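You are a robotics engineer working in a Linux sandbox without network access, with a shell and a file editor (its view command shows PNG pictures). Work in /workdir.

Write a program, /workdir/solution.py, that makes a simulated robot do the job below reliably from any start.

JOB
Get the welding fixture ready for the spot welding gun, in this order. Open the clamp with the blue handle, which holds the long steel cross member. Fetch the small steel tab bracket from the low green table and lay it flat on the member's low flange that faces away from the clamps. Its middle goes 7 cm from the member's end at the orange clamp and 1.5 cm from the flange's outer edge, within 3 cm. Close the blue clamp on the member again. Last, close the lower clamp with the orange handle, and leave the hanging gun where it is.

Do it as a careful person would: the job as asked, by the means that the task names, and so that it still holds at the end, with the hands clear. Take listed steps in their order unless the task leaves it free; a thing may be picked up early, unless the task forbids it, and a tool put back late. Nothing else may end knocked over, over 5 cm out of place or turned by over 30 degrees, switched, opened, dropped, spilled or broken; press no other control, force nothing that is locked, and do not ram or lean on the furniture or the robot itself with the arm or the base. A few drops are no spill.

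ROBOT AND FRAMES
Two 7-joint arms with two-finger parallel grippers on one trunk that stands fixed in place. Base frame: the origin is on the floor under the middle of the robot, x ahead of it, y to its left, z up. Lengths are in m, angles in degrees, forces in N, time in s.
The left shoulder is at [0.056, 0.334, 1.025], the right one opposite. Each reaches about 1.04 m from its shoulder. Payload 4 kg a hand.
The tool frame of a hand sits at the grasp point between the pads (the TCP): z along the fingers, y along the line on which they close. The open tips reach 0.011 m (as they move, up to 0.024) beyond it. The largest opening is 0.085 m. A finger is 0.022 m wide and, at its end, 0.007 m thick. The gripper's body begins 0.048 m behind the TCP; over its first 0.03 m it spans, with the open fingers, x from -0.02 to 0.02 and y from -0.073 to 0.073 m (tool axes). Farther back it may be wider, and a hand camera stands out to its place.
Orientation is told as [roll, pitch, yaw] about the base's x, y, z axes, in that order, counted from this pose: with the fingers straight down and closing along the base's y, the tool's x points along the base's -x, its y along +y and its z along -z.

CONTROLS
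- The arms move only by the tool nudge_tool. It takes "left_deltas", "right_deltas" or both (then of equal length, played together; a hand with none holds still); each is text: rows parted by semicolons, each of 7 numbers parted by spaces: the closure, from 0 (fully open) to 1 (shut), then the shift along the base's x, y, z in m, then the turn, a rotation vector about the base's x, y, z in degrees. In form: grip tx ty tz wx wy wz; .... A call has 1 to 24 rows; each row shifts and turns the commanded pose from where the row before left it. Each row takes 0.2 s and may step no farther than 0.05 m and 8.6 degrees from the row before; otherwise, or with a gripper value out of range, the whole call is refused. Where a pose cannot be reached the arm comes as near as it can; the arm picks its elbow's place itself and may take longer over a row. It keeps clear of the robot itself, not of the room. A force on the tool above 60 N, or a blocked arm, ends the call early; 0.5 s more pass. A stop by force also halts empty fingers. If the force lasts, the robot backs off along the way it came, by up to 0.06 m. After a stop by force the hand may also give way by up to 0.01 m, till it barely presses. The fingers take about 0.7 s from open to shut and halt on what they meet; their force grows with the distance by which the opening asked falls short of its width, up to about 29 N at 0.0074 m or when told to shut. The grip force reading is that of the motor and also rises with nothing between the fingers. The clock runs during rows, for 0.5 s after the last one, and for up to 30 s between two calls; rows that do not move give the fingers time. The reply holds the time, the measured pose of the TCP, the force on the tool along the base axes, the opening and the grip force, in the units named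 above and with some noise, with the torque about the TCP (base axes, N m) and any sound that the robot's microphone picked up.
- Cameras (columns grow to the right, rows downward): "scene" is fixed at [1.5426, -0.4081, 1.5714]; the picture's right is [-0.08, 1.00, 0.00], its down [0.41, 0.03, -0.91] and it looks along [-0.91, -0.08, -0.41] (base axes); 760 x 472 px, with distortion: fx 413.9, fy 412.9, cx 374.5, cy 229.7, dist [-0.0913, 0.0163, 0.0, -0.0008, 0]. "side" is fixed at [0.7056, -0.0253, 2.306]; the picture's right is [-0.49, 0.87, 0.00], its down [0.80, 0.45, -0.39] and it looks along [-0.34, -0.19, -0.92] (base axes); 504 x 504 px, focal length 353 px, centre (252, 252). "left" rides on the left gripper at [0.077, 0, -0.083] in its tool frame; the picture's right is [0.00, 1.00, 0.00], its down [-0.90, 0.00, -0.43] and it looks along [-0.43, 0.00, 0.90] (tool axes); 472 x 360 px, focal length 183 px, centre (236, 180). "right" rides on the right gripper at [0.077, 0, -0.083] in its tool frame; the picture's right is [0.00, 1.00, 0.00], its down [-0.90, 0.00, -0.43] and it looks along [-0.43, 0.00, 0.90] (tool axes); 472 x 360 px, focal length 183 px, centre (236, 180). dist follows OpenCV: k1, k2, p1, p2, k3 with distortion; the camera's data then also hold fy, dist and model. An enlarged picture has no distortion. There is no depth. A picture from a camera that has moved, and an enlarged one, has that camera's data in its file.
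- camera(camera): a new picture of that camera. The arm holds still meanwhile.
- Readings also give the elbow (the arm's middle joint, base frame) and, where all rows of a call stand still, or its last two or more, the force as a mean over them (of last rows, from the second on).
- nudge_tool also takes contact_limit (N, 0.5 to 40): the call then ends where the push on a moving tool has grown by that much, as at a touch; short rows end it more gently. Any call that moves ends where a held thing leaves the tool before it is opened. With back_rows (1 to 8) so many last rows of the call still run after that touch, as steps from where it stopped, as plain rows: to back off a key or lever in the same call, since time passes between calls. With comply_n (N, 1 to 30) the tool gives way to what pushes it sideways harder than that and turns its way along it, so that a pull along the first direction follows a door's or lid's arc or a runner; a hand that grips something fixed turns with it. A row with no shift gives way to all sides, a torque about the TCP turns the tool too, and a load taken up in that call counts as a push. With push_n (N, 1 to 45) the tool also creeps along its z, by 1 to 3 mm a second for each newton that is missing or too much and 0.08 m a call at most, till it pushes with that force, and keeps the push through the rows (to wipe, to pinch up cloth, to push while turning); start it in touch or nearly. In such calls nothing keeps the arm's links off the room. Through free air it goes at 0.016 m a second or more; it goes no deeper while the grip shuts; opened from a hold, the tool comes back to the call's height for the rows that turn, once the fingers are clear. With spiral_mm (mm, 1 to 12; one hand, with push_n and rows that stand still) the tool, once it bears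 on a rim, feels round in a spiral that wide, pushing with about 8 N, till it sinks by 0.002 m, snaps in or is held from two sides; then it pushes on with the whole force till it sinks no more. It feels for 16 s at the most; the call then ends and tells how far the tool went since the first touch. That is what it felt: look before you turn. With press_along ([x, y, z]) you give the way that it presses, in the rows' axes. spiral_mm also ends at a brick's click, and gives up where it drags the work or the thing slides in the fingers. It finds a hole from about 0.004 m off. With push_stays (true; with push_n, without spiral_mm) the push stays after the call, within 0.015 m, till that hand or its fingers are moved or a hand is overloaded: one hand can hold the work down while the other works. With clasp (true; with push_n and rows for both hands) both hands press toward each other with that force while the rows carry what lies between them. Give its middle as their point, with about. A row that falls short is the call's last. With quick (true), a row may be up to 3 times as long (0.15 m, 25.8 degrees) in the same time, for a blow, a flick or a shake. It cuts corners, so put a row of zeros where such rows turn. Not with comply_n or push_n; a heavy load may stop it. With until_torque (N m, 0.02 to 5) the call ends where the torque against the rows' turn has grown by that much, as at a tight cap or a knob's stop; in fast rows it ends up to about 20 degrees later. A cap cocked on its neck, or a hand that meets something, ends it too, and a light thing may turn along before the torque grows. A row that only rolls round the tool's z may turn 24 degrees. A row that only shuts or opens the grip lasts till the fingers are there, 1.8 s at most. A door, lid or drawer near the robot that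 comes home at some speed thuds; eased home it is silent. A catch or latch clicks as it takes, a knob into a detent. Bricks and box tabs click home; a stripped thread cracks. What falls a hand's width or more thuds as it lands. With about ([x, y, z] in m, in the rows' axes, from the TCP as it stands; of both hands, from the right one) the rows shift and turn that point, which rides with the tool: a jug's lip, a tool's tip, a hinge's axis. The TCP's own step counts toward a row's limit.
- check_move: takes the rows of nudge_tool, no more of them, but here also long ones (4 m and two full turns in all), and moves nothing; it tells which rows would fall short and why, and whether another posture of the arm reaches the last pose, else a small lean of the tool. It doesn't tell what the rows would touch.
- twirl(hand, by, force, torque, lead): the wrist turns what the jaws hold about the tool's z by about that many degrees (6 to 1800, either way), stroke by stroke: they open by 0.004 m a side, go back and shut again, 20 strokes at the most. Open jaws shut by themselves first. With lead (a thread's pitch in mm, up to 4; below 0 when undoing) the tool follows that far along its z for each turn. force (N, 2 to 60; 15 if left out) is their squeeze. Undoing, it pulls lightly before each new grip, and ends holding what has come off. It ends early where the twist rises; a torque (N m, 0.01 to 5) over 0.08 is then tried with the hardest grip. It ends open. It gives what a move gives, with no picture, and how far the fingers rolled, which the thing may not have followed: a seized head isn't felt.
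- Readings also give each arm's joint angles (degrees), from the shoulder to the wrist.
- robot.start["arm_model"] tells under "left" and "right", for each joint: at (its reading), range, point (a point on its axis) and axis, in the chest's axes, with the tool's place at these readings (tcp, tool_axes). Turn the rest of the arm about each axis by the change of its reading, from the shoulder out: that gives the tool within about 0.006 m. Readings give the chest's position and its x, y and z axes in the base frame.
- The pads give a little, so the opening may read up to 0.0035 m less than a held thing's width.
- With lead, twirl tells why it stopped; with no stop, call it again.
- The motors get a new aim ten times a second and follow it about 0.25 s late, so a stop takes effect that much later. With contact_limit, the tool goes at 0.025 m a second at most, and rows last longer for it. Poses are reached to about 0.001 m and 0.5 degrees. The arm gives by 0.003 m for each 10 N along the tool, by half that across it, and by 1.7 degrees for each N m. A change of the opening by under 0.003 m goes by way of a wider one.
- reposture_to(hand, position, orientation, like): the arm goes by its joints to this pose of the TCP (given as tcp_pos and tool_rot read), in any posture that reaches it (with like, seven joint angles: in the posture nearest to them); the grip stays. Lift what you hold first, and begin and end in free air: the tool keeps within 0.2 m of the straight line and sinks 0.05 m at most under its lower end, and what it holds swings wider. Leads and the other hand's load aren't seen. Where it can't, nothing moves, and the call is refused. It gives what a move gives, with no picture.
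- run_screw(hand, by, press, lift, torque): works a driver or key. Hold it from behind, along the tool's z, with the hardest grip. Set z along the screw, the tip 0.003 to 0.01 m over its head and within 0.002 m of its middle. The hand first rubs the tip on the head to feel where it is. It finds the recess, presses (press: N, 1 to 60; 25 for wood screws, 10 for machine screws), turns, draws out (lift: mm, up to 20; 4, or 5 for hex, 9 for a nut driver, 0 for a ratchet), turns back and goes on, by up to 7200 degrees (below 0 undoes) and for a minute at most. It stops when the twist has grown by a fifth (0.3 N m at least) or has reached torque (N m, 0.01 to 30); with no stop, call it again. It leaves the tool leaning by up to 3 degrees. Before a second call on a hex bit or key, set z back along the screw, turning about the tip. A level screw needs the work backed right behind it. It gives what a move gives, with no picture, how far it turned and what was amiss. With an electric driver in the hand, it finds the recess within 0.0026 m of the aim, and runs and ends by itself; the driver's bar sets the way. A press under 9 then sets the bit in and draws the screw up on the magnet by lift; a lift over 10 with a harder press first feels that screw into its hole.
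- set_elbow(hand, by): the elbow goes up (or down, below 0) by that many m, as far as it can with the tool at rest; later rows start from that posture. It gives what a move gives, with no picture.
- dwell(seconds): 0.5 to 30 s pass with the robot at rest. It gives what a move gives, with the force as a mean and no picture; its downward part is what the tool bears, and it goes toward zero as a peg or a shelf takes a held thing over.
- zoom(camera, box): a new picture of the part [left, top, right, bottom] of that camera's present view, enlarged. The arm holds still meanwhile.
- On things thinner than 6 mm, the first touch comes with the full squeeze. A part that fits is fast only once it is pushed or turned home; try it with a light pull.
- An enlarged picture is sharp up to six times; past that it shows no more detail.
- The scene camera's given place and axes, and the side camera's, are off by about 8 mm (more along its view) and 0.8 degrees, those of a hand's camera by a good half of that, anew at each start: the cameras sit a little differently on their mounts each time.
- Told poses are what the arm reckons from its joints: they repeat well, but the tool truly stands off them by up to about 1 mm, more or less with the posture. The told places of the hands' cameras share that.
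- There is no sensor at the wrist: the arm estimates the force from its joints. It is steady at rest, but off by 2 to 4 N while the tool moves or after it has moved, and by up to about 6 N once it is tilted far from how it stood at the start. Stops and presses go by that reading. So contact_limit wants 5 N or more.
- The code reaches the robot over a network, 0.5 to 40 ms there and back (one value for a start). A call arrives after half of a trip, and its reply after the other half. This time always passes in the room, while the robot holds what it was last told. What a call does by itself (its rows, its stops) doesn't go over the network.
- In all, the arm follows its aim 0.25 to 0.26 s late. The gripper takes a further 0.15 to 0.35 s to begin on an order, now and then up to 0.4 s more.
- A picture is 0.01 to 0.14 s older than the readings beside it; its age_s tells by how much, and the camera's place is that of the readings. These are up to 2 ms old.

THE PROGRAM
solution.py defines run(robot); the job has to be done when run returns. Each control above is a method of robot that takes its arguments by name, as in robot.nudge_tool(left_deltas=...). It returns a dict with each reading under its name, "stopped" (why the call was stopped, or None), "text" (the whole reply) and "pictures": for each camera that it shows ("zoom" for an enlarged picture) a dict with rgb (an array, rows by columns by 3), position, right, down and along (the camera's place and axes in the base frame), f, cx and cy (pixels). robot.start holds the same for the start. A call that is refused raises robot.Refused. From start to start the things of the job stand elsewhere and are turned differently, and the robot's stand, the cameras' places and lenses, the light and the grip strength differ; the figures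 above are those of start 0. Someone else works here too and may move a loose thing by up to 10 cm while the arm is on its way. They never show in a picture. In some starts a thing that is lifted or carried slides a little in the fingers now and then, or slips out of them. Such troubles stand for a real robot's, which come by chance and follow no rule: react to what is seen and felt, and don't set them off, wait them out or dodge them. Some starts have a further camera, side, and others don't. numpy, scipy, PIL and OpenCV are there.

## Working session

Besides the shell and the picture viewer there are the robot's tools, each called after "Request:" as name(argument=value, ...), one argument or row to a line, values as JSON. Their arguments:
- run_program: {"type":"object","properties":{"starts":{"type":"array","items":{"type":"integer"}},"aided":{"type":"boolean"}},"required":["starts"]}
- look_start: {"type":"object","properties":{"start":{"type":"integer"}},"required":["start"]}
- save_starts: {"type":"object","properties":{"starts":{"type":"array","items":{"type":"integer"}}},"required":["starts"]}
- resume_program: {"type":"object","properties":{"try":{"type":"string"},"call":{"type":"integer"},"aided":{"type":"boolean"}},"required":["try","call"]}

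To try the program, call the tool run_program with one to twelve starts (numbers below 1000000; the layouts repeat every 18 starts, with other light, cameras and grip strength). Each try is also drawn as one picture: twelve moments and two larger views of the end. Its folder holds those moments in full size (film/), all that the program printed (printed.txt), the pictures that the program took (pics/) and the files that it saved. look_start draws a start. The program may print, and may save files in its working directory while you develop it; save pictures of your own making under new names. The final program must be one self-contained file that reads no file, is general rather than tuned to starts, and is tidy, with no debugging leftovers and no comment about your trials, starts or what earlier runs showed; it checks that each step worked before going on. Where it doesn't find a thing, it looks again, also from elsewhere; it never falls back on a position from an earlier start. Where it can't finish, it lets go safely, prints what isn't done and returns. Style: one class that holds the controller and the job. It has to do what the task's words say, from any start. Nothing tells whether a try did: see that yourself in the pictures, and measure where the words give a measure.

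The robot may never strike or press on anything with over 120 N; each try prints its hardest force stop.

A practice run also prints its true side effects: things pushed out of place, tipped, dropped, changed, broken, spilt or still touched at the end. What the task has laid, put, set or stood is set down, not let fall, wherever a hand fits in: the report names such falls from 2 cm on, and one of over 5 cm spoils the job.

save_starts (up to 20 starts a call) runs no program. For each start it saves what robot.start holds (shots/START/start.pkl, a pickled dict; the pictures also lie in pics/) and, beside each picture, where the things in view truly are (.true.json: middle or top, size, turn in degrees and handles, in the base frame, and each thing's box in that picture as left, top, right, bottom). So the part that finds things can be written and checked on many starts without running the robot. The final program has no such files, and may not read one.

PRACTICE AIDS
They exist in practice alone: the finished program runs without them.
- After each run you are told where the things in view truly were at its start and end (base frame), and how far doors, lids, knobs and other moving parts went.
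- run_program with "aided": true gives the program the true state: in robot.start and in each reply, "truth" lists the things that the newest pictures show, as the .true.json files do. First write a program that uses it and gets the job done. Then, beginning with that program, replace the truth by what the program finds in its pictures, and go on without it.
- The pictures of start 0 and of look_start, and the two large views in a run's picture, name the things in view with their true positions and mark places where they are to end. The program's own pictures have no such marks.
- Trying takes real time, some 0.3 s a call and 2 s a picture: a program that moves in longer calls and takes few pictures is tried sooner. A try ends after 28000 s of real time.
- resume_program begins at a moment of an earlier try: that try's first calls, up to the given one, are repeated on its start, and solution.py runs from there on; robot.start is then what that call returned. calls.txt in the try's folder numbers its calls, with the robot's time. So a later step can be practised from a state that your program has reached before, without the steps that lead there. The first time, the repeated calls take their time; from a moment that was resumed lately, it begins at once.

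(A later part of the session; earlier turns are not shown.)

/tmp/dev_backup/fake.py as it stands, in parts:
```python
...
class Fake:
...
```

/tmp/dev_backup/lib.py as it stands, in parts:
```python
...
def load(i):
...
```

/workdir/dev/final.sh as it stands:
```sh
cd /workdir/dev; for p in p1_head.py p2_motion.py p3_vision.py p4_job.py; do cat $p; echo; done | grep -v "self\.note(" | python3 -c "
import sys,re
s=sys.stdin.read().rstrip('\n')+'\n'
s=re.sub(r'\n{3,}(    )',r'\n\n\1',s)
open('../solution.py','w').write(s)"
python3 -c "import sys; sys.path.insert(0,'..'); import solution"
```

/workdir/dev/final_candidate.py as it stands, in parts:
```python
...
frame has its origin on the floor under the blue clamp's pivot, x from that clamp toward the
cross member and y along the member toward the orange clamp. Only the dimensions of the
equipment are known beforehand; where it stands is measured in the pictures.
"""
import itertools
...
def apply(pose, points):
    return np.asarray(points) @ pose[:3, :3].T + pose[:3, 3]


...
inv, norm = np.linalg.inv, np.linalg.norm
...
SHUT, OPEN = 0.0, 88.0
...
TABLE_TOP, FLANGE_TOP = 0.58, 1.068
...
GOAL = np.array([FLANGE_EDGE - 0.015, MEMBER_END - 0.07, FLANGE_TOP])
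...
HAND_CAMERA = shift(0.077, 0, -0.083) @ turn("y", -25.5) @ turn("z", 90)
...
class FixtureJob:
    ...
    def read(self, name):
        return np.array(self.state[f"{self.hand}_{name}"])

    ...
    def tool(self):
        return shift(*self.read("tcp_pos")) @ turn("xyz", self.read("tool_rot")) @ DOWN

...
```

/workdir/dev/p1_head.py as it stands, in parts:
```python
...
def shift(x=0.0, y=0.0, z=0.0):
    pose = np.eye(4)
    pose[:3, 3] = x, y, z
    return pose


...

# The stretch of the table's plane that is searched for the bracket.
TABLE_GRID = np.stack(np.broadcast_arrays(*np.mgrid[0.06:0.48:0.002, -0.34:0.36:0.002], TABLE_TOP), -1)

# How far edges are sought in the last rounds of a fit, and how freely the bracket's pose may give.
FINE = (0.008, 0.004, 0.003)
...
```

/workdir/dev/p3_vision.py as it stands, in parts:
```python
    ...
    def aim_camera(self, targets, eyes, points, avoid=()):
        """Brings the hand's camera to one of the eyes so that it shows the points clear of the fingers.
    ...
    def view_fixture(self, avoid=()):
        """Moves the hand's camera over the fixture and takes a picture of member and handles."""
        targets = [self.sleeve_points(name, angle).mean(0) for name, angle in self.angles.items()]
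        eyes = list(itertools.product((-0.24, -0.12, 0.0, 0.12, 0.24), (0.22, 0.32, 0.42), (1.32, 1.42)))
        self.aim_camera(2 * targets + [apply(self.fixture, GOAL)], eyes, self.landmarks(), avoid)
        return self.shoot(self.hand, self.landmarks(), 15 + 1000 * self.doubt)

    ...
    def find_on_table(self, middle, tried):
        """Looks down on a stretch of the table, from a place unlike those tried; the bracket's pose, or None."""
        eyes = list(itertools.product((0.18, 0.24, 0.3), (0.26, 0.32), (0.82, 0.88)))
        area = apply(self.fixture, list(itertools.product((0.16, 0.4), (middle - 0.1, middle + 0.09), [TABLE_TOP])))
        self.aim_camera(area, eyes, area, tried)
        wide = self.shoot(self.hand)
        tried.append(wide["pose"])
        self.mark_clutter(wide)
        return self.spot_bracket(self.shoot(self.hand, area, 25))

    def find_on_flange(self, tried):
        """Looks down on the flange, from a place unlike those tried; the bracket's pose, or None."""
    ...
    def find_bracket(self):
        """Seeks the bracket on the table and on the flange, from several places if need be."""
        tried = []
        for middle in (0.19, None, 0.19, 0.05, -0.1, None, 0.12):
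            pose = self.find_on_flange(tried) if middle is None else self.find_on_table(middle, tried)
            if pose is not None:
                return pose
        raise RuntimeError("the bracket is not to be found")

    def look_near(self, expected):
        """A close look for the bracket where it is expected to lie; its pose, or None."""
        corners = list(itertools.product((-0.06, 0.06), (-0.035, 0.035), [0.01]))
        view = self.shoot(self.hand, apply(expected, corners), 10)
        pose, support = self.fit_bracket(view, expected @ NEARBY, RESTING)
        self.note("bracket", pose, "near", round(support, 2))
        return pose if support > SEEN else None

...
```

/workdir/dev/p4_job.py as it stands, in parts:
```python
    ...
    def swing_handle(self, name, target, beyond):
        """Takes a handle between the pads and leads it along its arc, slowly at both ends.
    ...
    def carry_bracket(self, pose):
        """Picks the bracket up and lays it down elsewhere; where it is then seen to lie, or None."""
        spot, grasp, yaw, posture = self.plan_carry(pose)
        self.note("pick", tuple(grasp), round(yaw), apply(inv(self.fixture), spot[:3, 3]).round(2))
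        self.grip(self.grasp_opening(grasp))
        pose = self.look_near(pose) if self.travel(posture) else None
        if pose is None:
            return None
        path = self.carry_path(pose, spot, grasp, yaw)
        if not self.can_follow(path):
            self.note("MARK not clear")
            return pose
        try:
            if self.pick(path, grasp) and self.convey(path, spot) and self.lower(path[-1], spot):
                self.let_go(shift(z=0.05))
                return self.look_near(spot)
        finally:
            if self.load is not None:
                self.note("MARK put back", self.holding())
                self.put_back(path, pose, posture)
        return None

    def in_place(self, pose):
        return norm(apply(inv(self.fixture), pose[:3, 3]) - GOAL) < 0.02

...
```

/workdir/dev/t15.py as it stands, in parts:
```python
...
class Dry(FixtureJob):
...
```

```bash
cd /workdir/dev && cat > t35.py <<'E'
from t15 import *
import multiprocessing as mp
X,Y=np.arange(.14,.41,.04),np.arange(-.1,.28,.04)
def cover(a):
    i,seed,looks=a
    r=Fake(i); r.s['stopped']=None; j=Dry(r); j.random=np.random.default_rng(seed); j.fixture=r.F; j.hand='left' if apply(j.fixture,GOAL)[1]>0 else 'right'
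    j.plans=[];j.hops=0;j.ev=[];j.len=[]; j.doubt=.002; j.angles['blue']=OPEN; j.stage=''; j.opening=.04
    first=np.full((len(X),len(Y)),9); count=np.zeros_like(first); tried=[]; ok=[]
    for n,(xs,ys) in enumerate(looks):
        eyes=list(itertools.product((0.18,0.24,0.3),(0.26,0.32),(0.82,0.88))); area=apply(j.fixture,list(itertools.product(xs,ys,[TABLE_TOP])))
        ok.append(int(j.aim_camera(area,eyes,area,tried))); C=j.tool()@HAND_CAMERA; tried.append(C)
        pr=lambda P:(lambda q:183*q[...,:2]/q[...,2:]+[236,180])(apply(inv(C),P))
        size=np.array([472,360]); px=pr(area); lo,hi=px.min(0)-25,px.max(0)+25; ext=size*min(1,((hi-lo)/size).max()); c=np.clip((lo+hi-ext)/2,0,size-ext)
        for a_,x in enumerate(X):
            for b,y in enumerate(Y):
                u=pr(apply(j.fixture,[(x+.036*np.cos(t),y+.036*np.sin(t),TABLE_TOP+.015) for t in np.arange(8)*np.pi/4]))
                if (u>c).all() and (u<c+ext).all() and not ((u[:,1]>195)&(abs(u[:,0]-236)<60+1.2*(u[:,1]-195))).any(): first[a_,b]=min(first[a_,b],n); count[a_,b]+=1
    return first,count,ok
S=dict(old=[((.16,.4),(m-.1,m+.09)) for m in (.19,.19,.05,-.1,.12)],
       new=[((x-.12,x+.12),(y-.1,y+.1)) for x,y in ((.29,.19),(.37,.19),(.19,.19),(.36,.04),(.18,.04),(.27,-.12))])
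with mp.Pool(2) as pool:
  for name,looks in S.items():
    R=pool.map(cover,[(i,1,looks) for i in (0,1,3,4,9,17)]); print(name,[r[2] for r in R])
    for k in (0,1):
      for a,x in enumerate(X): print(f'{x:.2f}',*[''.join('.' if v==(9,0)[k] else str(v) for v in r[k][a]) for r in R],sep='   ')
      print()
E
time python3 t35.py
```

```text
old [[1, 1, 1, 1, 1], [1, 1, 1, 1, 1], [1, 1, 1, 1, 1], [1, 1, 1, 1, 1], [1, 1, 1, 1, 1], [1, 1, 1, 1, 1]]
0.14   3322220000   3322220000   200000000.   2000000111   221000000.   3322000000
0.18   1122110000   1122110000   2000000001   0000000011   2210000000   1122000000
0.22   1111110000   1111110000   2200000001   0000000001   2210000000   1111100000
0.26   1111110000   1111110000   2200000000   0000000000   2200000000   1111100000
0.30   1111110000   1111110000   2200000000   0000000000   2200000000   1111110000
0.34   1111110000   1111110000   2220000000   0000000000   2200000001   1111110000
0.38   1111110000   1111110000   2220000000   0000000000   2200000004   1111112000

0.14   1121223212   1121223212   234344331.   2222323211   223344331.   1232332112
0.18   3323334332   3323334332   2345444331   3344344321   2235444332   3433554322
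0.22   3334334432   3334334432   2245544331   3334555331   2235544332   4444455422
0.26   3334434432   3334434432   2245554332   3335555332   2245554332   4444455422
0.30   3333434431   3333434431   2233555332   3345555331   2233555332   4444445421
0.34   2333444432   2333444432   2223443333   3445555331   2233443332   3444444421
0.38   2333333322   2333333322   2223433222   4445554322   2233433221   3444332311

new [[1, 1, 1, 1, 1, 1], [1, 1, 1, 1, 1, 1], [1, 1, 1, 1, 1, 1], [1, 1, 1, 1, 1, 1], [1, 1, 1, 1, 1, 1], [1, 1, 1, 1, 1, 1]]
0.14   2222200022   5422200022   4342200022   3334400022   4442200022   2222200022
0.18   5222000000   5422000000   3332000000   3333000000   4442000000   5322000000
0.22   3333000000   3333000000   3333000000   3333000000   4443000000   3333000000
0.26   3333000000   3333000000   3333000000   3333000000   3333000000   3333000000
0.30   3330000000   3330000000   3330000000   3330000000   3330000000   3330000000
0.34   3330000000   3330000000   3330000000   3330000000   3330000000   3330000000
0.38   3330000000   3330000000   3330000000   3330000000   3330000000   3330000000

0.14   2333233311   1222233211   2322233311   2321133211   2212233321   2334433211
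0.18   1334543223   1234443223   3334333323   2333423223   2223333323   1344443223
0.22   3333554333   2333444333   3333534333   2333334333   2223444433   2333445333
0.26   3333454333   2333344333   3333555333   2333344433   3333455333   2333344433
0.30   3334444323   2334333323   3334454333   2334333443   2334455333   2334333323
0.34   2223233332   2223233332   2223244322   2223233343   2223354422   2223233332
0.38   2222233332   2223233332   2222243222   2223233332   2223243322   2223233333

real	0m30.744s
user	0m53.073s
sys	0m0.657s
```

```bash
cd /workdir && python3 - <<'E'
import json,glob,collections
C=collections.Counter()
for p in glob.glob('runs/02[3-9]*/pics/000_right.json')+glob.glob('shots/*/pics/*right.json'):
    d=json.load(open(p)); C[(round(d['f']),d['cx'],d['cy'])]+=1
print(sorted(C.items()))
print(open('runs/029_start5012/pics/032_right.json').read())
E
cd dev; cat > t36.py <<'E'
from t15 import *
for i in (8,0,1):
 for seed in range(5):
    r=Fake(i); r.s['stopped']=None; j=Dry(r); j.random=np.random.default_rng(seed); j.fixture=r.F; j.hand='right'
    j.plans=[];j.hops=0;j.ev=[];j.len=[]; j.doubt=.002; j.angles['blue']=OPEN; j.stage=''; j.opening=.06
    eyes=list(itertools.product((0.18,0.24,0.3),(0.26,0.32),(0.82,0.88))); area=apply(j.fixture,list(itertools.product((.16,.4),(.09,.28),[TABLE_TOP])))
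    j.aim_camera(area,eyes,area,[]); C=j.tool()@HAND_CAMERA; q=apply(inv(C),area)
    print(i,seed,(inv(j.fixture)@C)[:3,3].round(2),(183*q[:,:2]/q[:,2:]+[236,180]).round().tolist(),j.plans)
E
python3 t36.py
```

```text
[((183, 236.0, 180.0), 142)]
{"position": [0.6861, -0.4292, 0.8823], "right": [0.406, -0.827, 0.3888], "down": [-0.8641, -0.2088, 0.4581], "along": [-0.2976, -0.522, -0.7994], "f": 182.9, "cx": 236.0, "cy": 180.0, "age_s": 0.049}
8 0 [0.24 0.26 0.88] [[306.0, -14.0], [322.0, 135.0], [145.0, 46.0], [178.0, 165.0]] [(0.045, array([   1.,   58.,    9.,   64.,    6.,   51., -103.]))]
8 1 [0.24 0.26 0.88] [[328.0, 24.0], [300.0, 161.0], [160.0, 8.0], [155.0, 141.0]] [(0.045, array([ -0.,  55.,   6.,  72.,  10.,  47., -86.]))]
8 2 [0.24 0.26 0.88] [[306.0, -14.0], [322.0, 135.0], [145.0, 46.0], [178.0, 165.0]] [(0.045, array([   1.,   58.,    9.,   64.,    6.,   51., -103.]))]
8 3 [0.24 0.26 0.88] [[306.0, -14.0], [322.0, 135.0], [145.0, 46.0], [178.0, 165.0]] [(0.045, array([  5.,  58.,  18.,  64.,  -4.,  51., -97.]))]
8 4 [0.24 0.26 0.88] [[306.0, -14.0], [322.0, 135.0], [145.0, 46.0], [178.0, 165.0]] [(0.045, array([   2.,   58.,   12.,   64.,    3.,   51., -101.]))]
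0 0 [0.24 0.26 0.88] [[306.0, -14.0], [322.0, 135.0], [145.0, 46.0], [178.0, 165.0]] [(0.045, array([   1.,   58.,    9.,   64.,    6.,   51., -103.]))]
0 1 [0.24 0.26 0.88] [[328.0, 24.0], [300.0, 161.0], [160.0, 8.0], [155.0, 141.0]] [(0.045, array([ -0.,  55.,   6.,  72.,  10.,  47., -86.]))]
0 2 [0.24 0.26 0.88] [[306.0, -14.0], [322.0, 135.0], [145.0, 46.0], [178.0, 165.0]] [(0.045, array([   1.,   58.,    9.,   64.,    6.,   51., -103.]))]
0 3 [0.24 0.26 0.88] [[306.0, -14.0], [322.0, 135.0], [145.0, 46.0], [178.0, 165.0]] [(0.045, array([  5.,  58.,  18.,  64.,  -4.,  51., -97.]))]
0 4 [0.24 0.26 0.88] [[306.0, -14.0], [322.0, 135.0], [145.0, 46.0], [178.0, 165.0]] [(0.045, array([   2.,   58.,   12.,   64.,    3.,   51., -101.]))]
1 0 [0.24 0.26 0.88] [[328.0, 24.0], [300.0, 161.0], [160.0, 8.0], [155.0, 141.0]] [(0.045, array([ 11.,  55.,  10.,  71.,   7.,  49., -93.]))]
1 1 [0.24 0.26 0.88] [[328.0, 24.0], [300.0, 161.0], [160.0, 8.0], [155.0, 141.0]] [(0.045, array([ 17.,  56.,  22.,  71.,  -6.,  49., -85.]))]
1 2 [0.24 0.26 0.88] [[306.0, -14.0], [322.0, 135.0], [145.0, 46.0], [178.0, 165.0]] [(0.045, array([  11.,   58.,   13.,   63.,    4.,   54., -110.]))]
1 3 [0.24 0.26 0.88] [[328.0, 24.0], [300.0, 161.0], [160.0, 8.0], [155.0, 141.0]] [(0.045, array([ 11.,  55.,  10.,  71.,   7.,  49., -93.]))]
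1 4 [0.24 0.26 0.88] [[306.0, -14.0], [322.0, 135.0], [145.0, 46.0], [178.0, 165.0]] [(0.045, array([  11.,   58.,   13.,   63.,    3.,   54., -110.]))]
```

```bash
cd /workdir/dev && python3 - <<'E'
s=open('/workdir/dev/p3_vision.py').read()
def rep(x,y):
    global s
    assert s.count(x)==1,x
    s=s.replace(x,y)
rep('''        area = apply(self.fixture, list(itertools.product((0.16, 0.4), (middle - 0.1, middle + 0.09), [TABLE_TOP])))
''','''        area = list(itertools.product((-0.12, 0, 0.12), (-0.09, 0, 0.09), [TABLE_TOP]))
        area = apply(self.fixture @ shift(*middle), area)
''')
rep('''        for middle in (0.19, None, 0.19, 0.05, -0.1, None, 0.12):
''','''        for middle in (*STRETCHES[:3], None, *STRETCHES[3:], STRETCHES[0], None):
''')
open('/workdir/dev/p3_vision.py','w').write(s)
s=open('/workdir/dev/p1_head.py').read()
rep('''# The stretch of the table's plane that is searched for the bracket.
''','''# The part of the table's plane that is searched for the bracket, and the middles of the looks at it.
''')
rep('''TABLE_TOP), -1)
''','''TABLE_TOP), -1)
STRETCHES = [(0.29, 0.19), (0.37, 0.19), (0.19, 0.19), (0.36, 0.04), (0.18, 0.04), (0.27, -0.12)]
''')
open('/workdir/dev/p1_head.py','w').write(s)
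s=open('/workdir/dev/p4_job.py').read()
rep('''                return self.look_near(spot)
''','''                laid = self.look_near(spot)
                return self.find_on_flange([]) if laid is None and self.in_place(spot) else laid
''')
open('/workdir/dev/p4_job.py','w').write(s)
s=open('t35.py').read()
a=s.index('S=dict'); b=s.index('with mp')
s=s[:a]+'S=dict(new=[((x-.12,x,x+.12),(y-.09,y,y+.09)) for x,y in STRETCHES+STRETCHES[:1]])\n'+s[b:]
s=s.replace("j.angles['blue']=OPEN; j.stage=''","j.stage=''; j.w=.025; j.view_fixture(); j.swing_handle('blue',OPEN,0)")
open('t35.py','w').write(s)
E
sh build.sh; time python3 t35.py
```

```text
new [[1, 1, 1, 1, 1, 1, 1], [1, 1, 1, 1, 1, 1, 1], [1, 1, 1, 1, 1, 1, 1], [1, 1, 1, 1, 1, 1, 1], [1, 1, 1, 1, 1, 1, 1], [1, 1, 1, 1, 1, 1, 1]]
0.14   4444222222   4344220000   4444222222   5444220000   4444222222   5544220000
0.18   4444220000   3333200000   4444220000   5444200000   4444220000   5544200000
0.22   4444210000   3333200000   3333210000   5444200000   4444210000   5544200000
0.26   3333210000   3333200000   3333310000   3333200000   3333310000   3333200000
0.30   3333110000   3333100000   3333110000   3333100000   3333110000   3333100000
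0.34   3333100000   3333100000   3333100000   3333100000   3333100000   3333100000
0.38   3331100000   3331110000   3331100000   3331110000   3331100000   3331110000

0.14   2221222111   2322324333   2211222211   1221223222   2221222211   1122223222
0.18   2222225333   3333345333   2222225433   1222235333   2222225433   1122235333
0.22   2222335443   3333465443   3333235443   1222355443   2222335443   1122355443
0.26   3333446544   3333476444   3333246444   2333456444   3333346544   2233356444
0.30   3333445554   3333555444   3333355444   2333545444   3333345554   2233465444
0.34   3333355443   3322355333   2222255333   2222455433   2222255443   2222455433
0.38   3332244443   2222224333   2223244333   2222234433   2222244443   2223234433

real	0m21.178s
user	0m39.550s
sys	0m0.482s
```

```bash
cd /workdir/dev && python3 - <<'E'
s=open('p1_head.py').read()
x='''cross member and y along the member toward the orange clamp. Only the dimensions of the
equipment are known beforehand; where it stands is measured in the pictures.
'''
assert x in s
s=s.replace(x,'''cross member and y along the member toward the orange clamp. The dimensions of the equipment
and of the cell built round the fixture are known beforehand; where the fixture stands, how
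its handles stand and where the bracket lies is measured in the pictures.
''')
open('p1_head.py','w').write(s)
E
sh final.sh; awk 'length>120{print FILENAME": "FNR": "length}' ../solution.py; grep -n -i "note\|truth\|debug\|open(\|pickle" ../solution.py; cp ../solution.py final_candidate.py; md5sum ../solution.py; wc -l ../solution.py
```

```text
8cf5346667e95a98aab245751e8e8d39  ../solution.py
1165 ../solution.py
```

Request:
run_program(
  starts=[7014,7015,7016,7017,7018,7019,7020,7021,7022],
)

```text
start 7014: the program ran to its end; ended at 210 s after 76 calls; force stops 0; side effects: none; picture: runs/030_start7014/film.png
truly, at the start (base frame, m): blue clamp handle middle [0.637, 0.142, 1.278], turned to -0.0 degrees (shut 0.0, open 88.0); steel tab bracket middle [0.661, 0.47, 0.591], turned 135.0 degrees; weld spot on the fixture's member top [0.679, 0.365, 1.068], turned 135.0 degrees; orange clamp handle middle [0.403, 0.393, 0.88], turned to 88.0 degrees (shut 0.0, open 88.0); orange clamp arm middle [0.46, 0.336, 0.936], turned to 88.0 degrees (shut -3.0, open 91.0); steel cross member middle [0.7, 0.262, 1.084], turned 135.0 degrees; blue clamp arm middle [0.699, 0.204, 1.185], turned to -0.2 degrees (shut -3.0, open 91.0)
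truly, at the end (base frame, m): blue clamp handle middle [0.637, 0.142, 1.278], turned to -0.0 degrees (shut 0.0, open 88.0); steel tab bracket middle [0.687, 0.362, 1.078], turned 136.0 degrees; weld spot on the fixture's member top [0.679, 0.365, 1.068], turned 135.0 degrees; orange clamp handle middle [0.459, 0.337, 0.954], turned to -0.0 degrees (shut 0.0, open 88.0); orange clamp arm middle [0.501, 0.295, 0.875], turned to -0.6 degrees (shut -3.0, open 91.0); steel cross member middle [0.7, 0.262, 1.084], turned 135.0 degrees; blue clamp arm middle [0.699, 0.204, 1.185], turned to -0.2 degrees (shut -3.0, open 91.0)
truly, parts that move: blue clamp handle turns from 0 (shut) to 88 (open) degrees: -0 at the start, -0 to 87.9 on the way, -0 at the end; orange clamp handle turns from 0 (shut) to 88 (open) degrees: 88 at the start, 0 to 88 on the way, -0 at the end; orange clamp arm turns from -3 (shut) to 91 (open) degrees: 88 at the start, -0.6 to 88 on the way, -0.6 at the end; blue clamp arm turns from -3 (shut) to 91 (open) degrees: -0.2 at the start, -0.2 to 87.9 on the way, -0.2 at the end; spot welding gun turns from -180 (shut) to 180 (open) degrees: 35 at the start, 35 to 35 on the way, 35 at the end; rack roller turns from 0 (shut) to 360 (open) degrees: -1.7 at the start, -1.7 to -1.7 on the way, -1.7 at the end

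start 7015: the program ran to its end; ended at 202 s after 77 calls; force stops 0; side effects: none; picture: runs/030_start7015/film.png
truly, at the start (base frame, m): blue clamp handle middle [0.637, 0.142, 1.278], turned to -0.0 degrees (shut 0.0, open 88.0); steel tab bracket middle [0.701, 0.489, 0.591], turned 135.0 degrees; weld spot on the fixture's member top [0.679, 0.365, 1.068], turned 135.0 degrees; orange clamp handle middle [0.403, 0.393, 0.88], turned to 88.0 degrees (shut 0.0, open 88.0); orange clamp arm middle [0.46, 0.336, 0.936], turned to 88.0 degrees (shut -3.0, open 91.0); steel cross member middle [0.7, 0.262, 1.084], turned 135.0 degrees; blue clamp arm middle [0.699, 0.204, 1.185], turned to -0.2 degrees (shut -3.0, open 91.0)
truly, at the end (base frame, m): blue clamp handle middle [0.637, 0.142, 1.278], turned to -0.0 degrees (shut 0.0, open 88.0); steel tab bracket middle [0.68, 0.367, 1.078], turned 135.0 degrees; weld spot on the fixture's member top [0.679, 0.365, 1.068], turned 135.0 degrees; orange clamp handle middle [0.459, 0.337, 0.954], turned to -0.0 degrees (shut 0.0, open 88.0); orange clamp arm middle [0.501, 0.295, 0.875], turned to -0.6 degrees (shut -3.0, open 91.0); steel cross member middle [0.7, 0.262, 1.084], turned 135.0 degrees; blue clamp arm middle [0.699, 0.204, 1.185], turned to -0.2 degrees (shut -3.0, open 91.0)
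truly, parts that move: blue clamp handle turns from 0 (shut) to 88 (open) degrees: -0 at the start, -0 to 86.6 on the way, -0 at the end; orange clamp handle turns from 0 (shut) to 88 (open) degrees: 88 at the start, -0 to 88 on the way, -0 at the end; orange clamp arm turns from -3 (shut) to 91 (open) degrees: 88 at the start, -0.6 to 88 on the way, -0.6 at the end; blue clamp arm turns from -3 (shut) to 91 (open) degrees: -0.2 at the start, -0.2 to 85.8 on the way, -0.2 at the end; rack roller turns from 0 (shut) to 360 (open) degrees: -1.7 at the start, -1.7 to -1.7 on the way, -1.7 at the end; rack roller turns from 0 (shut) to 360 (open) degrees: -1.8 at the start, -1.8 to -1.8 on the way, -1.8 at the end; rack roller turns from 0 (shut) to 360 (open) degrees: -1.7 at the start, -1.7 to -1.7 on the way, -1.7 at the end

start 7016: the program ran to its end; ended at 205 s after 74 calls; force stops 0; side effects: none; picture: runs/030_start7016/film.png
truly, at the start (base frame, m): blue clamp handle middle [0.451, -0.75, 1.278], turned to -0.0 degrees (shut 0.0, open 88.0); steel tab bracket middle [0.673, -0.539, 0.591], turned 90.0 degrees; weld spot on the fixture's member top [0.638, -0.622, 1.068], turned 90.0 degrees; orange clamp handle middle [0.463, -0.407, 0.88], turned to 88.0 degrees (shut 0.0, open 88.0); orange clamp arm middle [0.463, -0.488, 0.936], turned to 88.0 degrees (shut -3.0, open 91.0); rack roller middle [0.625, 0.573, 0.882], turned to 0.0 degrees (shut 0.0, open 360.0); rack roller middle [0.625, 0.67, 0.903], turned to 0.0 degrees (shut 0.0, open 360.0); rack roller middle [0.625, 0.475, 0.861], turned to -2.0 degrees (shut 0.0, open 360.0); rack roller middle [0.625, 0.768, 0.924], turned to 0.0 degrees (shut 0.0, open 360.0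); rack roller middle [0.625, 0.377, 0.841], turned to -1.9 degrees (shut 0.0, open 360.0); steel cross member middle [0.58, -0.71, 1.084], turned 90.0 degrees; blue clamp arm middle [0.539, -0.75, 1.185], turned to -0.2 degrees (shut -3.0, open 91.0)
truly, at the end (base frame, m): blue clamp handle middle [0.451, -0.75, 1.278], turned to -0.0 degrees (shut 0.0, open 88.0); steel tab bracket middle [0.638, -0.619, 1.078], turned 90.0 degrees; weld spot on the fixture's member top [0.638, -0.622, 1.068], turned 90.0 degrees; orange clamp handle middle [0.463, -0.486, 0.954], turned to -0.0 degrees (shut 0.0, open 88.0); orange clamp arm middle [0.463, -0.545, 0.875], turned to -0.6 degrees (shut -3.0, open 91.0); rack roller middle [0.625, 0.573, 0.882], turned to 0.0 degrees (shut 0.0, open 360.0); rack roller middle [0.625, 0.67, 0.903], turned to 0.0 degrees (shut 0.0, open 360.0); rack roller middle [0.625, 0.475, 0.861], turned to -2.0 degrees (shut 0.0, open 360.0); rack roller middle [0.625, 0.768, 0.924], turned to 0.0 degrees (shut 0.0, open 360.0); rack roller middle [0.625, 0.377, 0.841], turned to -1.9 degrees (shut 0.0, open 360.0); steel cross member middle [0.58, -0.71, 1.084], turned 90.0 degrees
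truly, parts that move: blue clamp handle turns from 0 (shut) to 88 (open) degrees: -0 at the start, -0 to 87.5 on the way, -0 at the end; orange clamp handle turns from 0 (shut) to 88 (open) degrees: 88 at the start, -0 to 88 on the way, -0 at the end; orange clamp arm turns from -3 (shut) to 91 (open) degrees: 88 at the start, -0.6 to 88 on the way, -0.6 at the end; rack roller turns from 0 (shut) to 360 (open) degrees: 0 at the start, 0 to 0 on the way, 0 at the end; rack roller turns from 0 (shut) to 360 (open) degrees: 0 at the start, 0 to 0 on the way, 0 at the end; rack roller turns from 0 (shut) to 360 (open) degrees: -2 at the start, -2 to -2 on the way, -2 at the end; rack roller turns from 0 (shut) to 360 (open) degrees: 0 at the start, 0 to 0 on the way, 0 at the end; rack roller turns from 0 (shut) to 360 (open) degrees: -1.9 at the start, -1.9 to -1.9 on the way, -1.9 at the end

start 7017: the program ran to its end; ended at 181 s after 71 calls; force stops 0; side effects: none; picture: runs/030_start7017/film.png
truly, at the start (base frame, m): blue clamp handle middle [0.451, -0.75, 1.278], turned to -0.0 degrees (shut 0.0, open 88.0); steel tab bracket middle [0.808, -0.539, 0.591], turned 90.0 degrees; weld spot on the fixture's member top [0.638, -0.622, 1.068], turned 90.0 degrees; orange clamp handle middle [0.463, -0.407, 0.88], turned to 88.0 degrees (shut 0.0, open 88.0); orange clamp arm middle [0.463, -0.488, 0.936], turned to 88.0 degrees (shut -3.0, open 91.0); rack roller middle [0.625, 0.573, 0.882], turned to 0.0 degrees (shut 0.0, open 360.0); rack roller middle [0.625, 0.67, 0.903], turned to 0.0 degrees (shut 0.0, open 360.0); rack roller middle [0.625, 0.475, 0.861], turned to -2.0 degrees (shut 0.0, open 360.0); rack roller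 middle [0.625, 0.768, 0.924], turned to 0.0 degrees (shut 0.0, open 360.0); rack roller middle [0.625, 0.377, 0.841], turned to -1.9 degrees (shut 0.0, open 360.0); steel cross member middle [0.58, -0.71, 1.084], turned 90.0 degrees; blue clamp arm middle [0.539, -0.75, 1.185], turned to -0.2 degrees (shut -3.0, open 91.0)
truly, at the end (base frame, m): blue clamp handle middle [0.451, -0.75, 1.278], turned to -0.0 degrees (shut 0.0, open 88.0); steel tab bracket middle [0.637, -0.62, 1.078], turned 90.0 degrees; weld spot on the fixture's member top [0.638, -0.622, 1.068], turned 90.0 degrees; orange clamp handle middle [0.463, -0.486, 0.954], turned to -0.0 degrees (shut 0.0, open 88.0); orange clamp arm middle [0.463, -0.545, 0.875], turned to -0.6 degrees (shut -3.0, open 91.0); rack roller middle [0.625, 0.573, 0.882], turned to 0.0 degrees (shut 0.0, open 360.0); rack roller middle [0.625, 0.67, 0.903], turned to 0.0 degrees (shut 0.0, open 360.0); rack roller middle [0.625, 0.475, 0.861], turned to -2.0 degrees (shut 0.0, open 360.0); rack roller middle [0.625, 0.768, 0.924], turned to 0.0 degrees (shut 0.0, open 360.0); rack roller middle [0.625, 0.377, 0.841], turned to -1.9 degrees (shut 0.0, open 360.0); steel cross member middle [0.58, -0.71, 1.084], turned 90.0 degrees; blue clamp arm middle [0.539, -0.75, 1.185], turned to -0.2 degrees (shut -3.0, open 91.0)
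truly, parts that move: blue clamp handle turns from 0 (shut) to 88 (open) degrees: -0 at the start, -0 to 88 on the way, -0 at the end; orange clamp handle turns from 0 (shut) to 88 (open) degrees: 88 at the start, -0 to 88 on the way, -0 at the end; orange clamp arm turns from -3 (shut) to 91 (open) degrees: 88 at the start, -0.6 to 88 on the way, -0.6 at the end; rack roller turns from 0 (shut) to 360 (open) degrees: 0 at the start, 0 to 0 on the way, 0 at the end; rack roller turns from 0 (shut) to 360 (open) degrees: 0 at the start, 0 to 0 on the way, 0 at the end; rack roller turns from 0 (shut) to 360 (open) degrees: -2 at the start, -2 to -2 on the way, -2 at the end; rack roller turns from 0 (shut) to 360 (open) degrees: 0 at the start, 0 to 0 on the way, 0 at the end; rack roller turns from 0 (shut) to 360 (open) degrees: -1.9 at the start, -1.9 to -1.9 on the way, -1.9 at the end

start 7018: the program ran to its end; ended at 173 s after 71 calls; force stops 0; side effects: none; picture: runs/030_start7018/film.png
truly, at the start (base frame, m): blue clamp handle middle [0.451, -0.75, 1.278], turned to -0.0 degrees (shut 0.0, open 88.0); steel tab bracket middle [0.705, -0.551, 0.591], turned 90.0 degrees; weld spot on the fixture's member top [0.638, -0.622, 1.068], turned 90.0 degrees; orange clamp handle middle [0.463, -0.407, 0.88], turned to 88.0 degrees (shut 0.0, open 88.0); rack roller middle [0.625, 0.573, 0.882], turned to 0.0 degrees (shut 0.0, open 360.0); rack roller middle [0.625, 0.67, 0.903], turned to 0.0 degrees (shut 0.0, open 360.0); rack roller middle [0.625, 0.475, 0.861], turned to -2.0 degrees (shut 0.0, open 360.0); blue clamp arm middle [0.539, -0.75, 1.185], turned to -0.2 degrees (shut -3.0, open 91.0); orange clamp arm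 middle [0.463, -0.488, 0.936], turned to 88.0 degrees (shut -3.0, open 91.0); rack roller middle [0.625, 0.768, 0.924], turned to 0.0 degrees (shut 0.0, open 360.0); steel cross member middle [0.58, -0.71, 1.084], turned 90.0 degrees; rack roller middle [0.625, 0.377, 0.841], turned to -1.9 degrees (shut 0.0, open 360.0)
truly, at the end (base frame, m): blue clamp handle middle [0.451, -0.75, 1.278], turned to -0.0 degrees (shut 0.0, open 88.0); steel tab bracket middle [0.636, -0.62, 1.078], turned 90.0 degrees; weld spot on the fixture's member top [0.638, -0.622, 1.068], turned 90.0 degrees; orange clamp handle middle [0.463, -0.486, 0.954], turned to -0.0 degrees (shut 0.0, open 88.0); rack roller middle [0.625, 0.573, 0.882], turned to 0.0 degrees (shut 0.0, open 360.0); rack roller middle [0.625, 0.67, 0.903], turned to 0.0 degrees (shut 0.0, open 360.0); rack roller middle [0.625, 0.475, 0.861], turned to -2.0 degrees (shut 0.0, open 360.0); blue clamp arm middle [0.539, -0.75, 1.185], turned to -0.2 degrees (shut -3.0, open 91.0); orange clamp arm middle [0.463, -0.545, 0.875], turned to -0.6 degrees (shut -3.0, open 91.0); rack roller middle [0.625, 0.768, 0.924], turned to 0.0 degrees (shut 0.0, open 360.0); steel cross member middle [0.58, -0.71, 1.084], turned 90.0 degrees; rack roller middle [0.625, 0.377, 0.841], turned to -1.9 degrees (shut 0.0, open 360.0)
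truly, parts that move: blue clamp handle turns from 0 (shut) to 88 (open) degrees: -0 at the start, -0 to 88 on the way, -0 at the end; orange clamp handle turns from 0 (shut) to 88 (open) degrees: 88 at the start, -0 to 88 on the way, -0 at the end; rack roller turns from 0 (shut) to 360 (open) degrees: 0 at the start, 0 to 0 on the way, 0 at the end; rack roller turns from 0 (shut) to 360 (open) degrees: 0 at the start, 0 to 0 on the way, 0 at the end; rack roller turns from 0 (shut) to 360 (open) degrees: -2 at the start, -2 to -2 on the way, -2 at the end; blue clamp arm turns from -3 (shut) to 91 (open) degrees: -0.2 at the start, -0.2 to 88 on the way, -0.2 at the end; orange clamp arm turns from -3 (shut) to 91 (open) degrees: 88 at the start, -0.6 to 88 on the way, -0.6 at the end; rack roller turns from 0 (shut) to 360 (open) degrees: 0 at the start, 0 to 0 on the way, 0 at the end

start 7019: the program ran to its end; ended at 229 s after 82 calls; force stops 0; side effects: none; picture: runs/030_start7019/film.png
truly, at the start (base frame, m): blue clamp handle middle [0.451, -0.45, 1.278], turned to -0.0 degrees (shut 0.0, open 88.0); steel tab bracket middle [0.66, -0.232, 0.591], turned 90.0 degrees; weld spot on the fixture's member top [0.638, -0.322, 1.068], turned 90.0 degrees; orange clamp handle middle [0.463, -0.107, 0.88], turned to 88.0 degrees (shut 0.0, open 88.0); rack roller middle [0.625, 0.286, 0.757], turned to -1.7 degrees (shut 0.0, open 360.0); rack roller middle [0.625, 0.384, 0.778], turned to -1.8 degrees (shut 0.0, open 360.0); large blue tote middle [0.665, 0.517, 0.918], turned 82.0 degrees; blue clamp arm middle [0.539, -0.45, 1.185], turned to -0.2 degrees (shut -3.0, open 91.0); black crate middle [0.68, 0.456, 1.454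], turned 68.0 degrees; rack roller middle [0.625, 0.481, 0.799], turned to -1.8 degrees (shut 0.0, open 360.0)
truly, at the end (base frame, m): blue clamp handle middle [0.451, -0.45, 1.278], turned to -0.0 degrees (shut 0.0, open 88.0); steel tab bracket middle [0.639, -0.317, 1.078], turned 90.0 degrees; weld spot on the fixture's member top [0.638, -0.322, 1.068], turned 90.0 degrees; orange clamp handle middle [0.463, -0.186, 0.954], turned to 0.0 degrees (shut 0.0, open 88.0); rack roller middle [0.625, 0.286, 0.757], turned to -1.7 degrees (shut 0.0, open 360.0); rack roller middle [0.625, 0.384, 0.778], turned to -1.8 degrees (shut 0.0, open 360.0); large blue tote middle [0.665, 0.517, 0.918], turned 82.0 degrees; blue clamp arm middle [0.539, -0.45, 1.185], turned to -0.2 degrees (shut -3.0, open 91.0); black crate middle [0.68, 0.456, 1.454], turned 68.0 degrees; rack roller middle [0.625, 0.481, 0.799], turned to -1.8 degrees (shut 0.0, open 360.0)
truly, parts that move: blue clamp handle turns from 0 (shut) to 88 (open) degrees: -0 at the start, -0 to 87.8 on the way, -0 at the end; orange clamp handle turns from 0 (shut) to 88 (open) degrees: 88 at the start, -0 to 88 on the way, 0 at the end; rack roller turns from 0 (shut) to 360 (open) degrees: -1.7 at the start, -1.7 to -1.7 on the way, -1.7 at the end; rack roller turns from 0 (shut) to 360 (open) degrees: -1.8 at the start, -1.8 to -1.8 on the way, -1.8 at the end; blue clamp arm turns from -3 (shut) to 91 (open) degrees: -0.2 at the start, -0.2 to 87.6 on the way, -0.2 at the end; rack roller turns from 0 (shut) to 360 (open) degrees: -1.8 at the start, -1.8 to -1.8 on the way, -1.8 at the end; orange clamp arm turns from -3 (shut) to 91 (open) degrees: 88 at the start, -0.6 to 88 on the way, -0.6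 at the end

start 7020: the program ran to its end; ended at 180 s after 72 calls; force stops 0; side effects: none; picture: runs/030_start7020/film.png
truly, at the start (base frame, m): blue clamp handle middle [0.451, -0.75, 1.278], turned to -0.0 degrees (shut 0.0, open 88.0); steel tab bracket middle [0.664, -0.513, 0.591], turned 90.0 degrees; weld spot on the fixture's member top [0.638, -0.622, 1.068], turned 90.0 degrees; orange clamp handle middle [0.463, -0.407, 0.88], turned to 88.0 degrees (shut 0.0, open 88.0); rack roller middle [0.625, 0.573, 0.882], turned to 0.0 degrees (shut 0.0, open 360.0); rack roller middle [0.625, 0.67, 0.903], turned to 0.0 degrees (shut 0.0, open 360.0); rack roller middle [0.625, 0.475, 0.861], turned to -2.0 degrees (shut 0.0, open 360.0); blue clamp arm middle [0.539, -0.75, 1.185], turned to -0.2 degrees (shut -3.0, open 91.0); orange clamp arm middle [0.463, -0.488, 0.936], turned to 88.0 degrees (shut -3.0, open 91.0); rack roller middle [0.625, 0.768, 0.924], turned to 0.0 degrees (shut 0.0, open 360.0); steel cross member middle [0.58, -0.71, 1.084], turned 90.0 degrees; rack roller middle [0.625, 0.377, 0.841], turned to -1.9 degrees (shut 0.0, open 360.0)
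truly, at the end (base frame, m): blue clamp handle middle [0.451, -0.75, 1.278], turned to -0.0 degrees (shut 0.0, open 88.0); steel tab bracket middle [0.639, -0.62, 1.078], turned 89.0 degrees; weld spot on the fixture's member top [0.638, -0.622, 1.068], turned 90.0 degrees; orange clamp handle middle [0.463, -0.486, 0.954], turned to -0.0 degrees (shut 0.0, open 88.0); rack roller middle [0.625, 0.573, 0.882], turned to 0.0 degrees (shut 0.0, open 360.0); rack roller middle [0.625, 0.67, 0.903], turned to 0.0 degrees (shut 0.0, open 360.0); rack roller middle [0.625, 0.475, 0.861], turned to -2.0 degrees (shut 0.0, open 360.0); blue clamp arm middle [0.539, -0.75, 1.185], turned to -0.2 degrees (shut -3.0, open 91.0); orange clamp arm middle [0.463, -0.545, 0.875], turned to -0.6 degrees (shut -3.0, open 91.0); rack roller middle [0.625, 0.768, 0.924], turned to 0.0 degrees (shut 0.0, open 360.0); steel cross member middle [0.58, -0.71, 1.084], turned 90.0 degrees; rack roller middle [0.625, 0.377, 0.841], turned to -1.9 degrees (shut 0.0, open 360.0)
truly, parts that move: blue clamp handle turns from 0 (shut) to 88 (open) degrees: -0 at the start, -0 to 88 on the way, -0 at the end; orange clamp handle turns from 0 (shut) to 88 (open) degrees: 88 at the start, -0 to 88 on the way, -0 at the end; rack roller turns from 0 (shut) to 360 (open) degrees: 0 at the start, 0 to 0 on the way, 0 at the end; rack roller turns from 0 (shut) to 360 (open) degrees: 0 at the start, 0 to 0 on the way, 0 at the end; rack roller turns from 0 (shut) to 360 (open) degrees: -2 at the start, -2 to -2 on the way, -2 at the end; blue clamp arm turns from -3 (shut) to 91 (open) degrees: -0.2 at the start, -0.2 to 88 on the way, -0.2 at the end; orange clamp arm turns from -3 (shut) to 91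 (open) degrees: 88 at the start, -0.6 to 88 on the way, -0.6 at the end; rack roller turns from 0 (shut) to 360 (open) degrees: 0 at the start, 0 to 0 on the way, 0 at the end

start 7021: the program ran to its end; ended at 192 s after 73 calls; force stops 0; side effects: none; picture: runs/030_start7021/film.png
truly, at the start (base frame, m): blue clamp handle middle [0.451, -0.65, 1.278], turned to -0.0 degrees (shut 0.0, open 88.0); steel tab bracket middle [0.787, -0.459, 0.591], turned 90.0 degrees; weld spot on the fixture's member top [0.638, -0.522, 1.068], turned 90.0 degrees; orange clamp handle middle [0.463, -0.307, 0.88], turned to 88.0 degrees (shut 0.0, open 88.0); rack roller middle [0.625, 0.584, 0.43], turned to 0.0 degrees (shut 0.0, open 360.0); rack roller middle [0.625, 0.485, 0.421], turned to 0.0 degrees (shut 0.0, open 360.0); rack roller middle [0.625, 0.684, 0.439], turned to 0.0 degrees (shut 0.0, open 360.0); blue clamp arm middle [0.539, -0.65, 1.185], turned to -0.2 degrees (shut -3.0, open 91.0); rack roller middle [0.625, 0.385, 0.412], turned to 0.0 degrees (shut 0.0, open 360.0); steel cross member middle [0.58, -0.61, 1.084], turned 90.0 degrees; rack roller middle [0.625, 0.783, 0.447], turned to 0.0 degrees (shut 0.0, open 360.0); orange clamp arm middle [0.463, -0.388, 0.936], turned to 88.0 degrees (shut -3.0, open 91.0); rack roller middle [0.625, 0.285, 0.404], turned to 0.0 degrees (shut 0.0, open 360.0)
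truly, at the end (base frame, m): blue clamp handle middle [0.451, -0.65, 1.278], turned to -0.0 degrees (shut 0.0, open 88.0); steel tab bracket middle [0.64, -0.519, 1.078], turned 90.0 degrees; weld spot on the fixture's member top [0.638, -0.522, 1.068], turned 90.0 degrees; orange clamp handle middle [0.463, -0.386, 0.954], turned to -0.0 degrees (shut 0.0, open 88.0); rack roller middle [0.625, 0.584, 0.43], turned to 0.0 degrees (shut 0.0, open 360.0); rack roller middle [0.625, 0.485, 0.421], turned to 0.0 degrees (shut 0.0, open 360.0); rack roller middle [0.625, 0.684, 0.439], turned to 0.0 degrees (shut 0.0, open 360.0); blue clamp arm middle [0.539, -0.65, 1.185], turned to -0.2 degrees (shut -3.0, open 91.0); rack roller middle [0.625, 0.385, 0.412], turned to 0.0 degrees (shut 0.0, open 360.0); steel cross member middle [0.58, -0.61, 1.084], turned 90.0 degrees; rack roller middle [0.625, 0.783, 0.447], turned to 0.0 degrees (shut 0.0, open 360.0); orange clamp arm middle [0.463, -0.445, 0.875], turned to -0.6 degrees (shut -3.0, open 91.0); rack roller middle [0.625, 0.285, 0.404], turned to 0.0 degrees (shut 0.0, open 360.0)
truly, parts that move: blue clamp handle turns from 0 (shut) to 88 (open) degrees: -0 at the start, -0 to 88 on the way, -0 at the end; orange clamp handle turns from 0 (shut) to 88 (open) degrees: 88 at the start, -0 to 88 on the way, -0 at the end; rack roller turns from 0 (shut) to 360 (open) degrees: 0 at the start, 0 to 0 on the way, 0 at the end; rack roller turns from 0 (shut) to 360 (open) degrees: 0 at the start, 0 to 0 on the way, 0 at the end; rack roller turns from 0 (shut) to 360 (open) degrees: 0 at the start, 0 to 0 on the way, 0 at the end; blue clamp arm turns from -3 (shut) to 91 (open) degrees: -0.2 at the start,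 -0.2 to 87.9 on the way, -0.2 at the end; rack roller turns from 0 (shut) to 360 (open) degrees: 0 at the start, 0 to 0 on the way, 0 at the end; rack roller turns from 0 (shut) to 360 (open) degrees: 0 at the start, 0 to 0 on the way, 0 at the end

start 7022: the program ran to its end; ended at 176 s after 74 calls; force stops 0; side effects: none; picture: runs/030_start7022/film.png
truly, at the start (base frame, m): blue clamp handle middle [0.451, -0.65, 1.278], turned to -0.0 degrees (shut 0.0, open 88.0); steel tab bracket middle [0.826, -0.454, 0.591], turned 90.0 degrees; weld spot on the fixture's member top [0.638, -0.522, 1.068], turned 90.0 degrees; orange clamp handle middle [0.463, -0.307, 0.88], turned to 88.0 degrees (shut 0.0, open 88.0); rack roller middle [0.625, 0.584, 0.43], turned to 0.0 degrees (shut 0.0, open 360.0); rack roller middle [0.625, 0.485, 0.421], turned to 0.0 degrees (shut 0.0, open 360.0); rack roller middle [0.625, 0.684, 0.439], turned to 0.0 degrees (shut 0.0, open 360.0); blue clamp arm middle [0.539, -0.65, 1.185], turned to -0.2 degrees (shut -3.0, open 91.0); rack roller middle [0.625, 0.385, 0.412], turned to 0.0 degrees (shut 0.0, open 360.0); steel cross member middle [0.58, -0.61, 1.084], turned 90.0 degrees; rack roller middle [0.625, 0.783, 0.447], turned to 0.0 degrees (shut 0.0, open 360.0); orange clamp arm middle [0.463, -0.388, 0.936], turned to 88.0 degrees (shut -3.0, open 91.0); rack roller middle [0.625, 0.285, 0.404], turned to 0.0 degrees (shut 0.0, open 360.0)
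truly, at the end (base frame, m): blue clamp handle middle [0.451, -0.65, 1.278], turned to -0.0 degrees (shut 0.0, open 88.0); steel tab bracket middle [0.638, -0.517, 1.078], turned 90.0 degrees; weld spot on the fixture's member top [0.638, -0.522, 1.068], turned 90.0 degrees; orange clamp handle middle [0.463, -0.386, 0.954], turned to -0.0 degrees (shut 0.0, open 88.0); rack roller middle [0.625, 0.584, 0.43], turned to 0.0 degrees (shut 0.0, open 360.0); rack roller middle [0.625, 0.485, 0.421], turned to 0.0 degrees (shut 0.0, open 360.0); rack roller middle [0.625, 0.684, 0.439], turned to 0.0 degrees (shut 0.0, open 360.0); blue clamp arm middle [0.539, -0.65, 1.185], turned to -0.2 degrees (shut -3.0, open 91.0); rack roller middle [0.625, 0.385, 0.412], turned to 0.0 degrees (shut 0.0, open 360.0); rack roller middle [0.625, 0.783, 0.447], turned to 0.0 degrees (shut 0.0, open 360.0); steel cross member middle [0.58, -0.61, 1.084], turned 90.0 degrees; orange clamp arm middle [0.463, -0.445, 0.875], turned to -0.6 degrees (shut -3.0, open 91.0); rack roller middle [0.625, 0.285, 0.404], turned to 0.0 degrees (shut 0.0, open 360.0)
truly, parts that move: blue clamp handle turns from 0 (shut) to 88 (open) degrees: -0 at the start, -0 to 87.7 on the way, -0 at the end; orange clamp handle turns from 0 (shut) to 88 (open) degrees: 88 at the start, -0 to 88 on the way, -0 at the end; rack roller turns from 0 (shut) to 360 (open) degrees: 0 at the start, 0 to 0 on the way, 0 at the end; rack roller turns from 0 (shut) to 360 (open) degrees: 0 at the start, 0 to 0 on the way, 0 at the end; rack roller turns from 0 (shut) to 360 (open) degrees: 0 at the start, 0 to 0 on the way, 0 at the end; blue clamp arm turns from -3 (shut) to 91 (open) degrees: -0.2 at the start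, -0.2 to 87.5 on the way, -0.2 at the end; rack roller turns from 0 (shut) to 360 (open) degrees: 0 at the start, 0 to 0 on the way, 0 at the end; rack roller turns from 0 (shut) to 360 (open) degrees: 0 at the start, 0 to 0 on the way, 0 at the end
```

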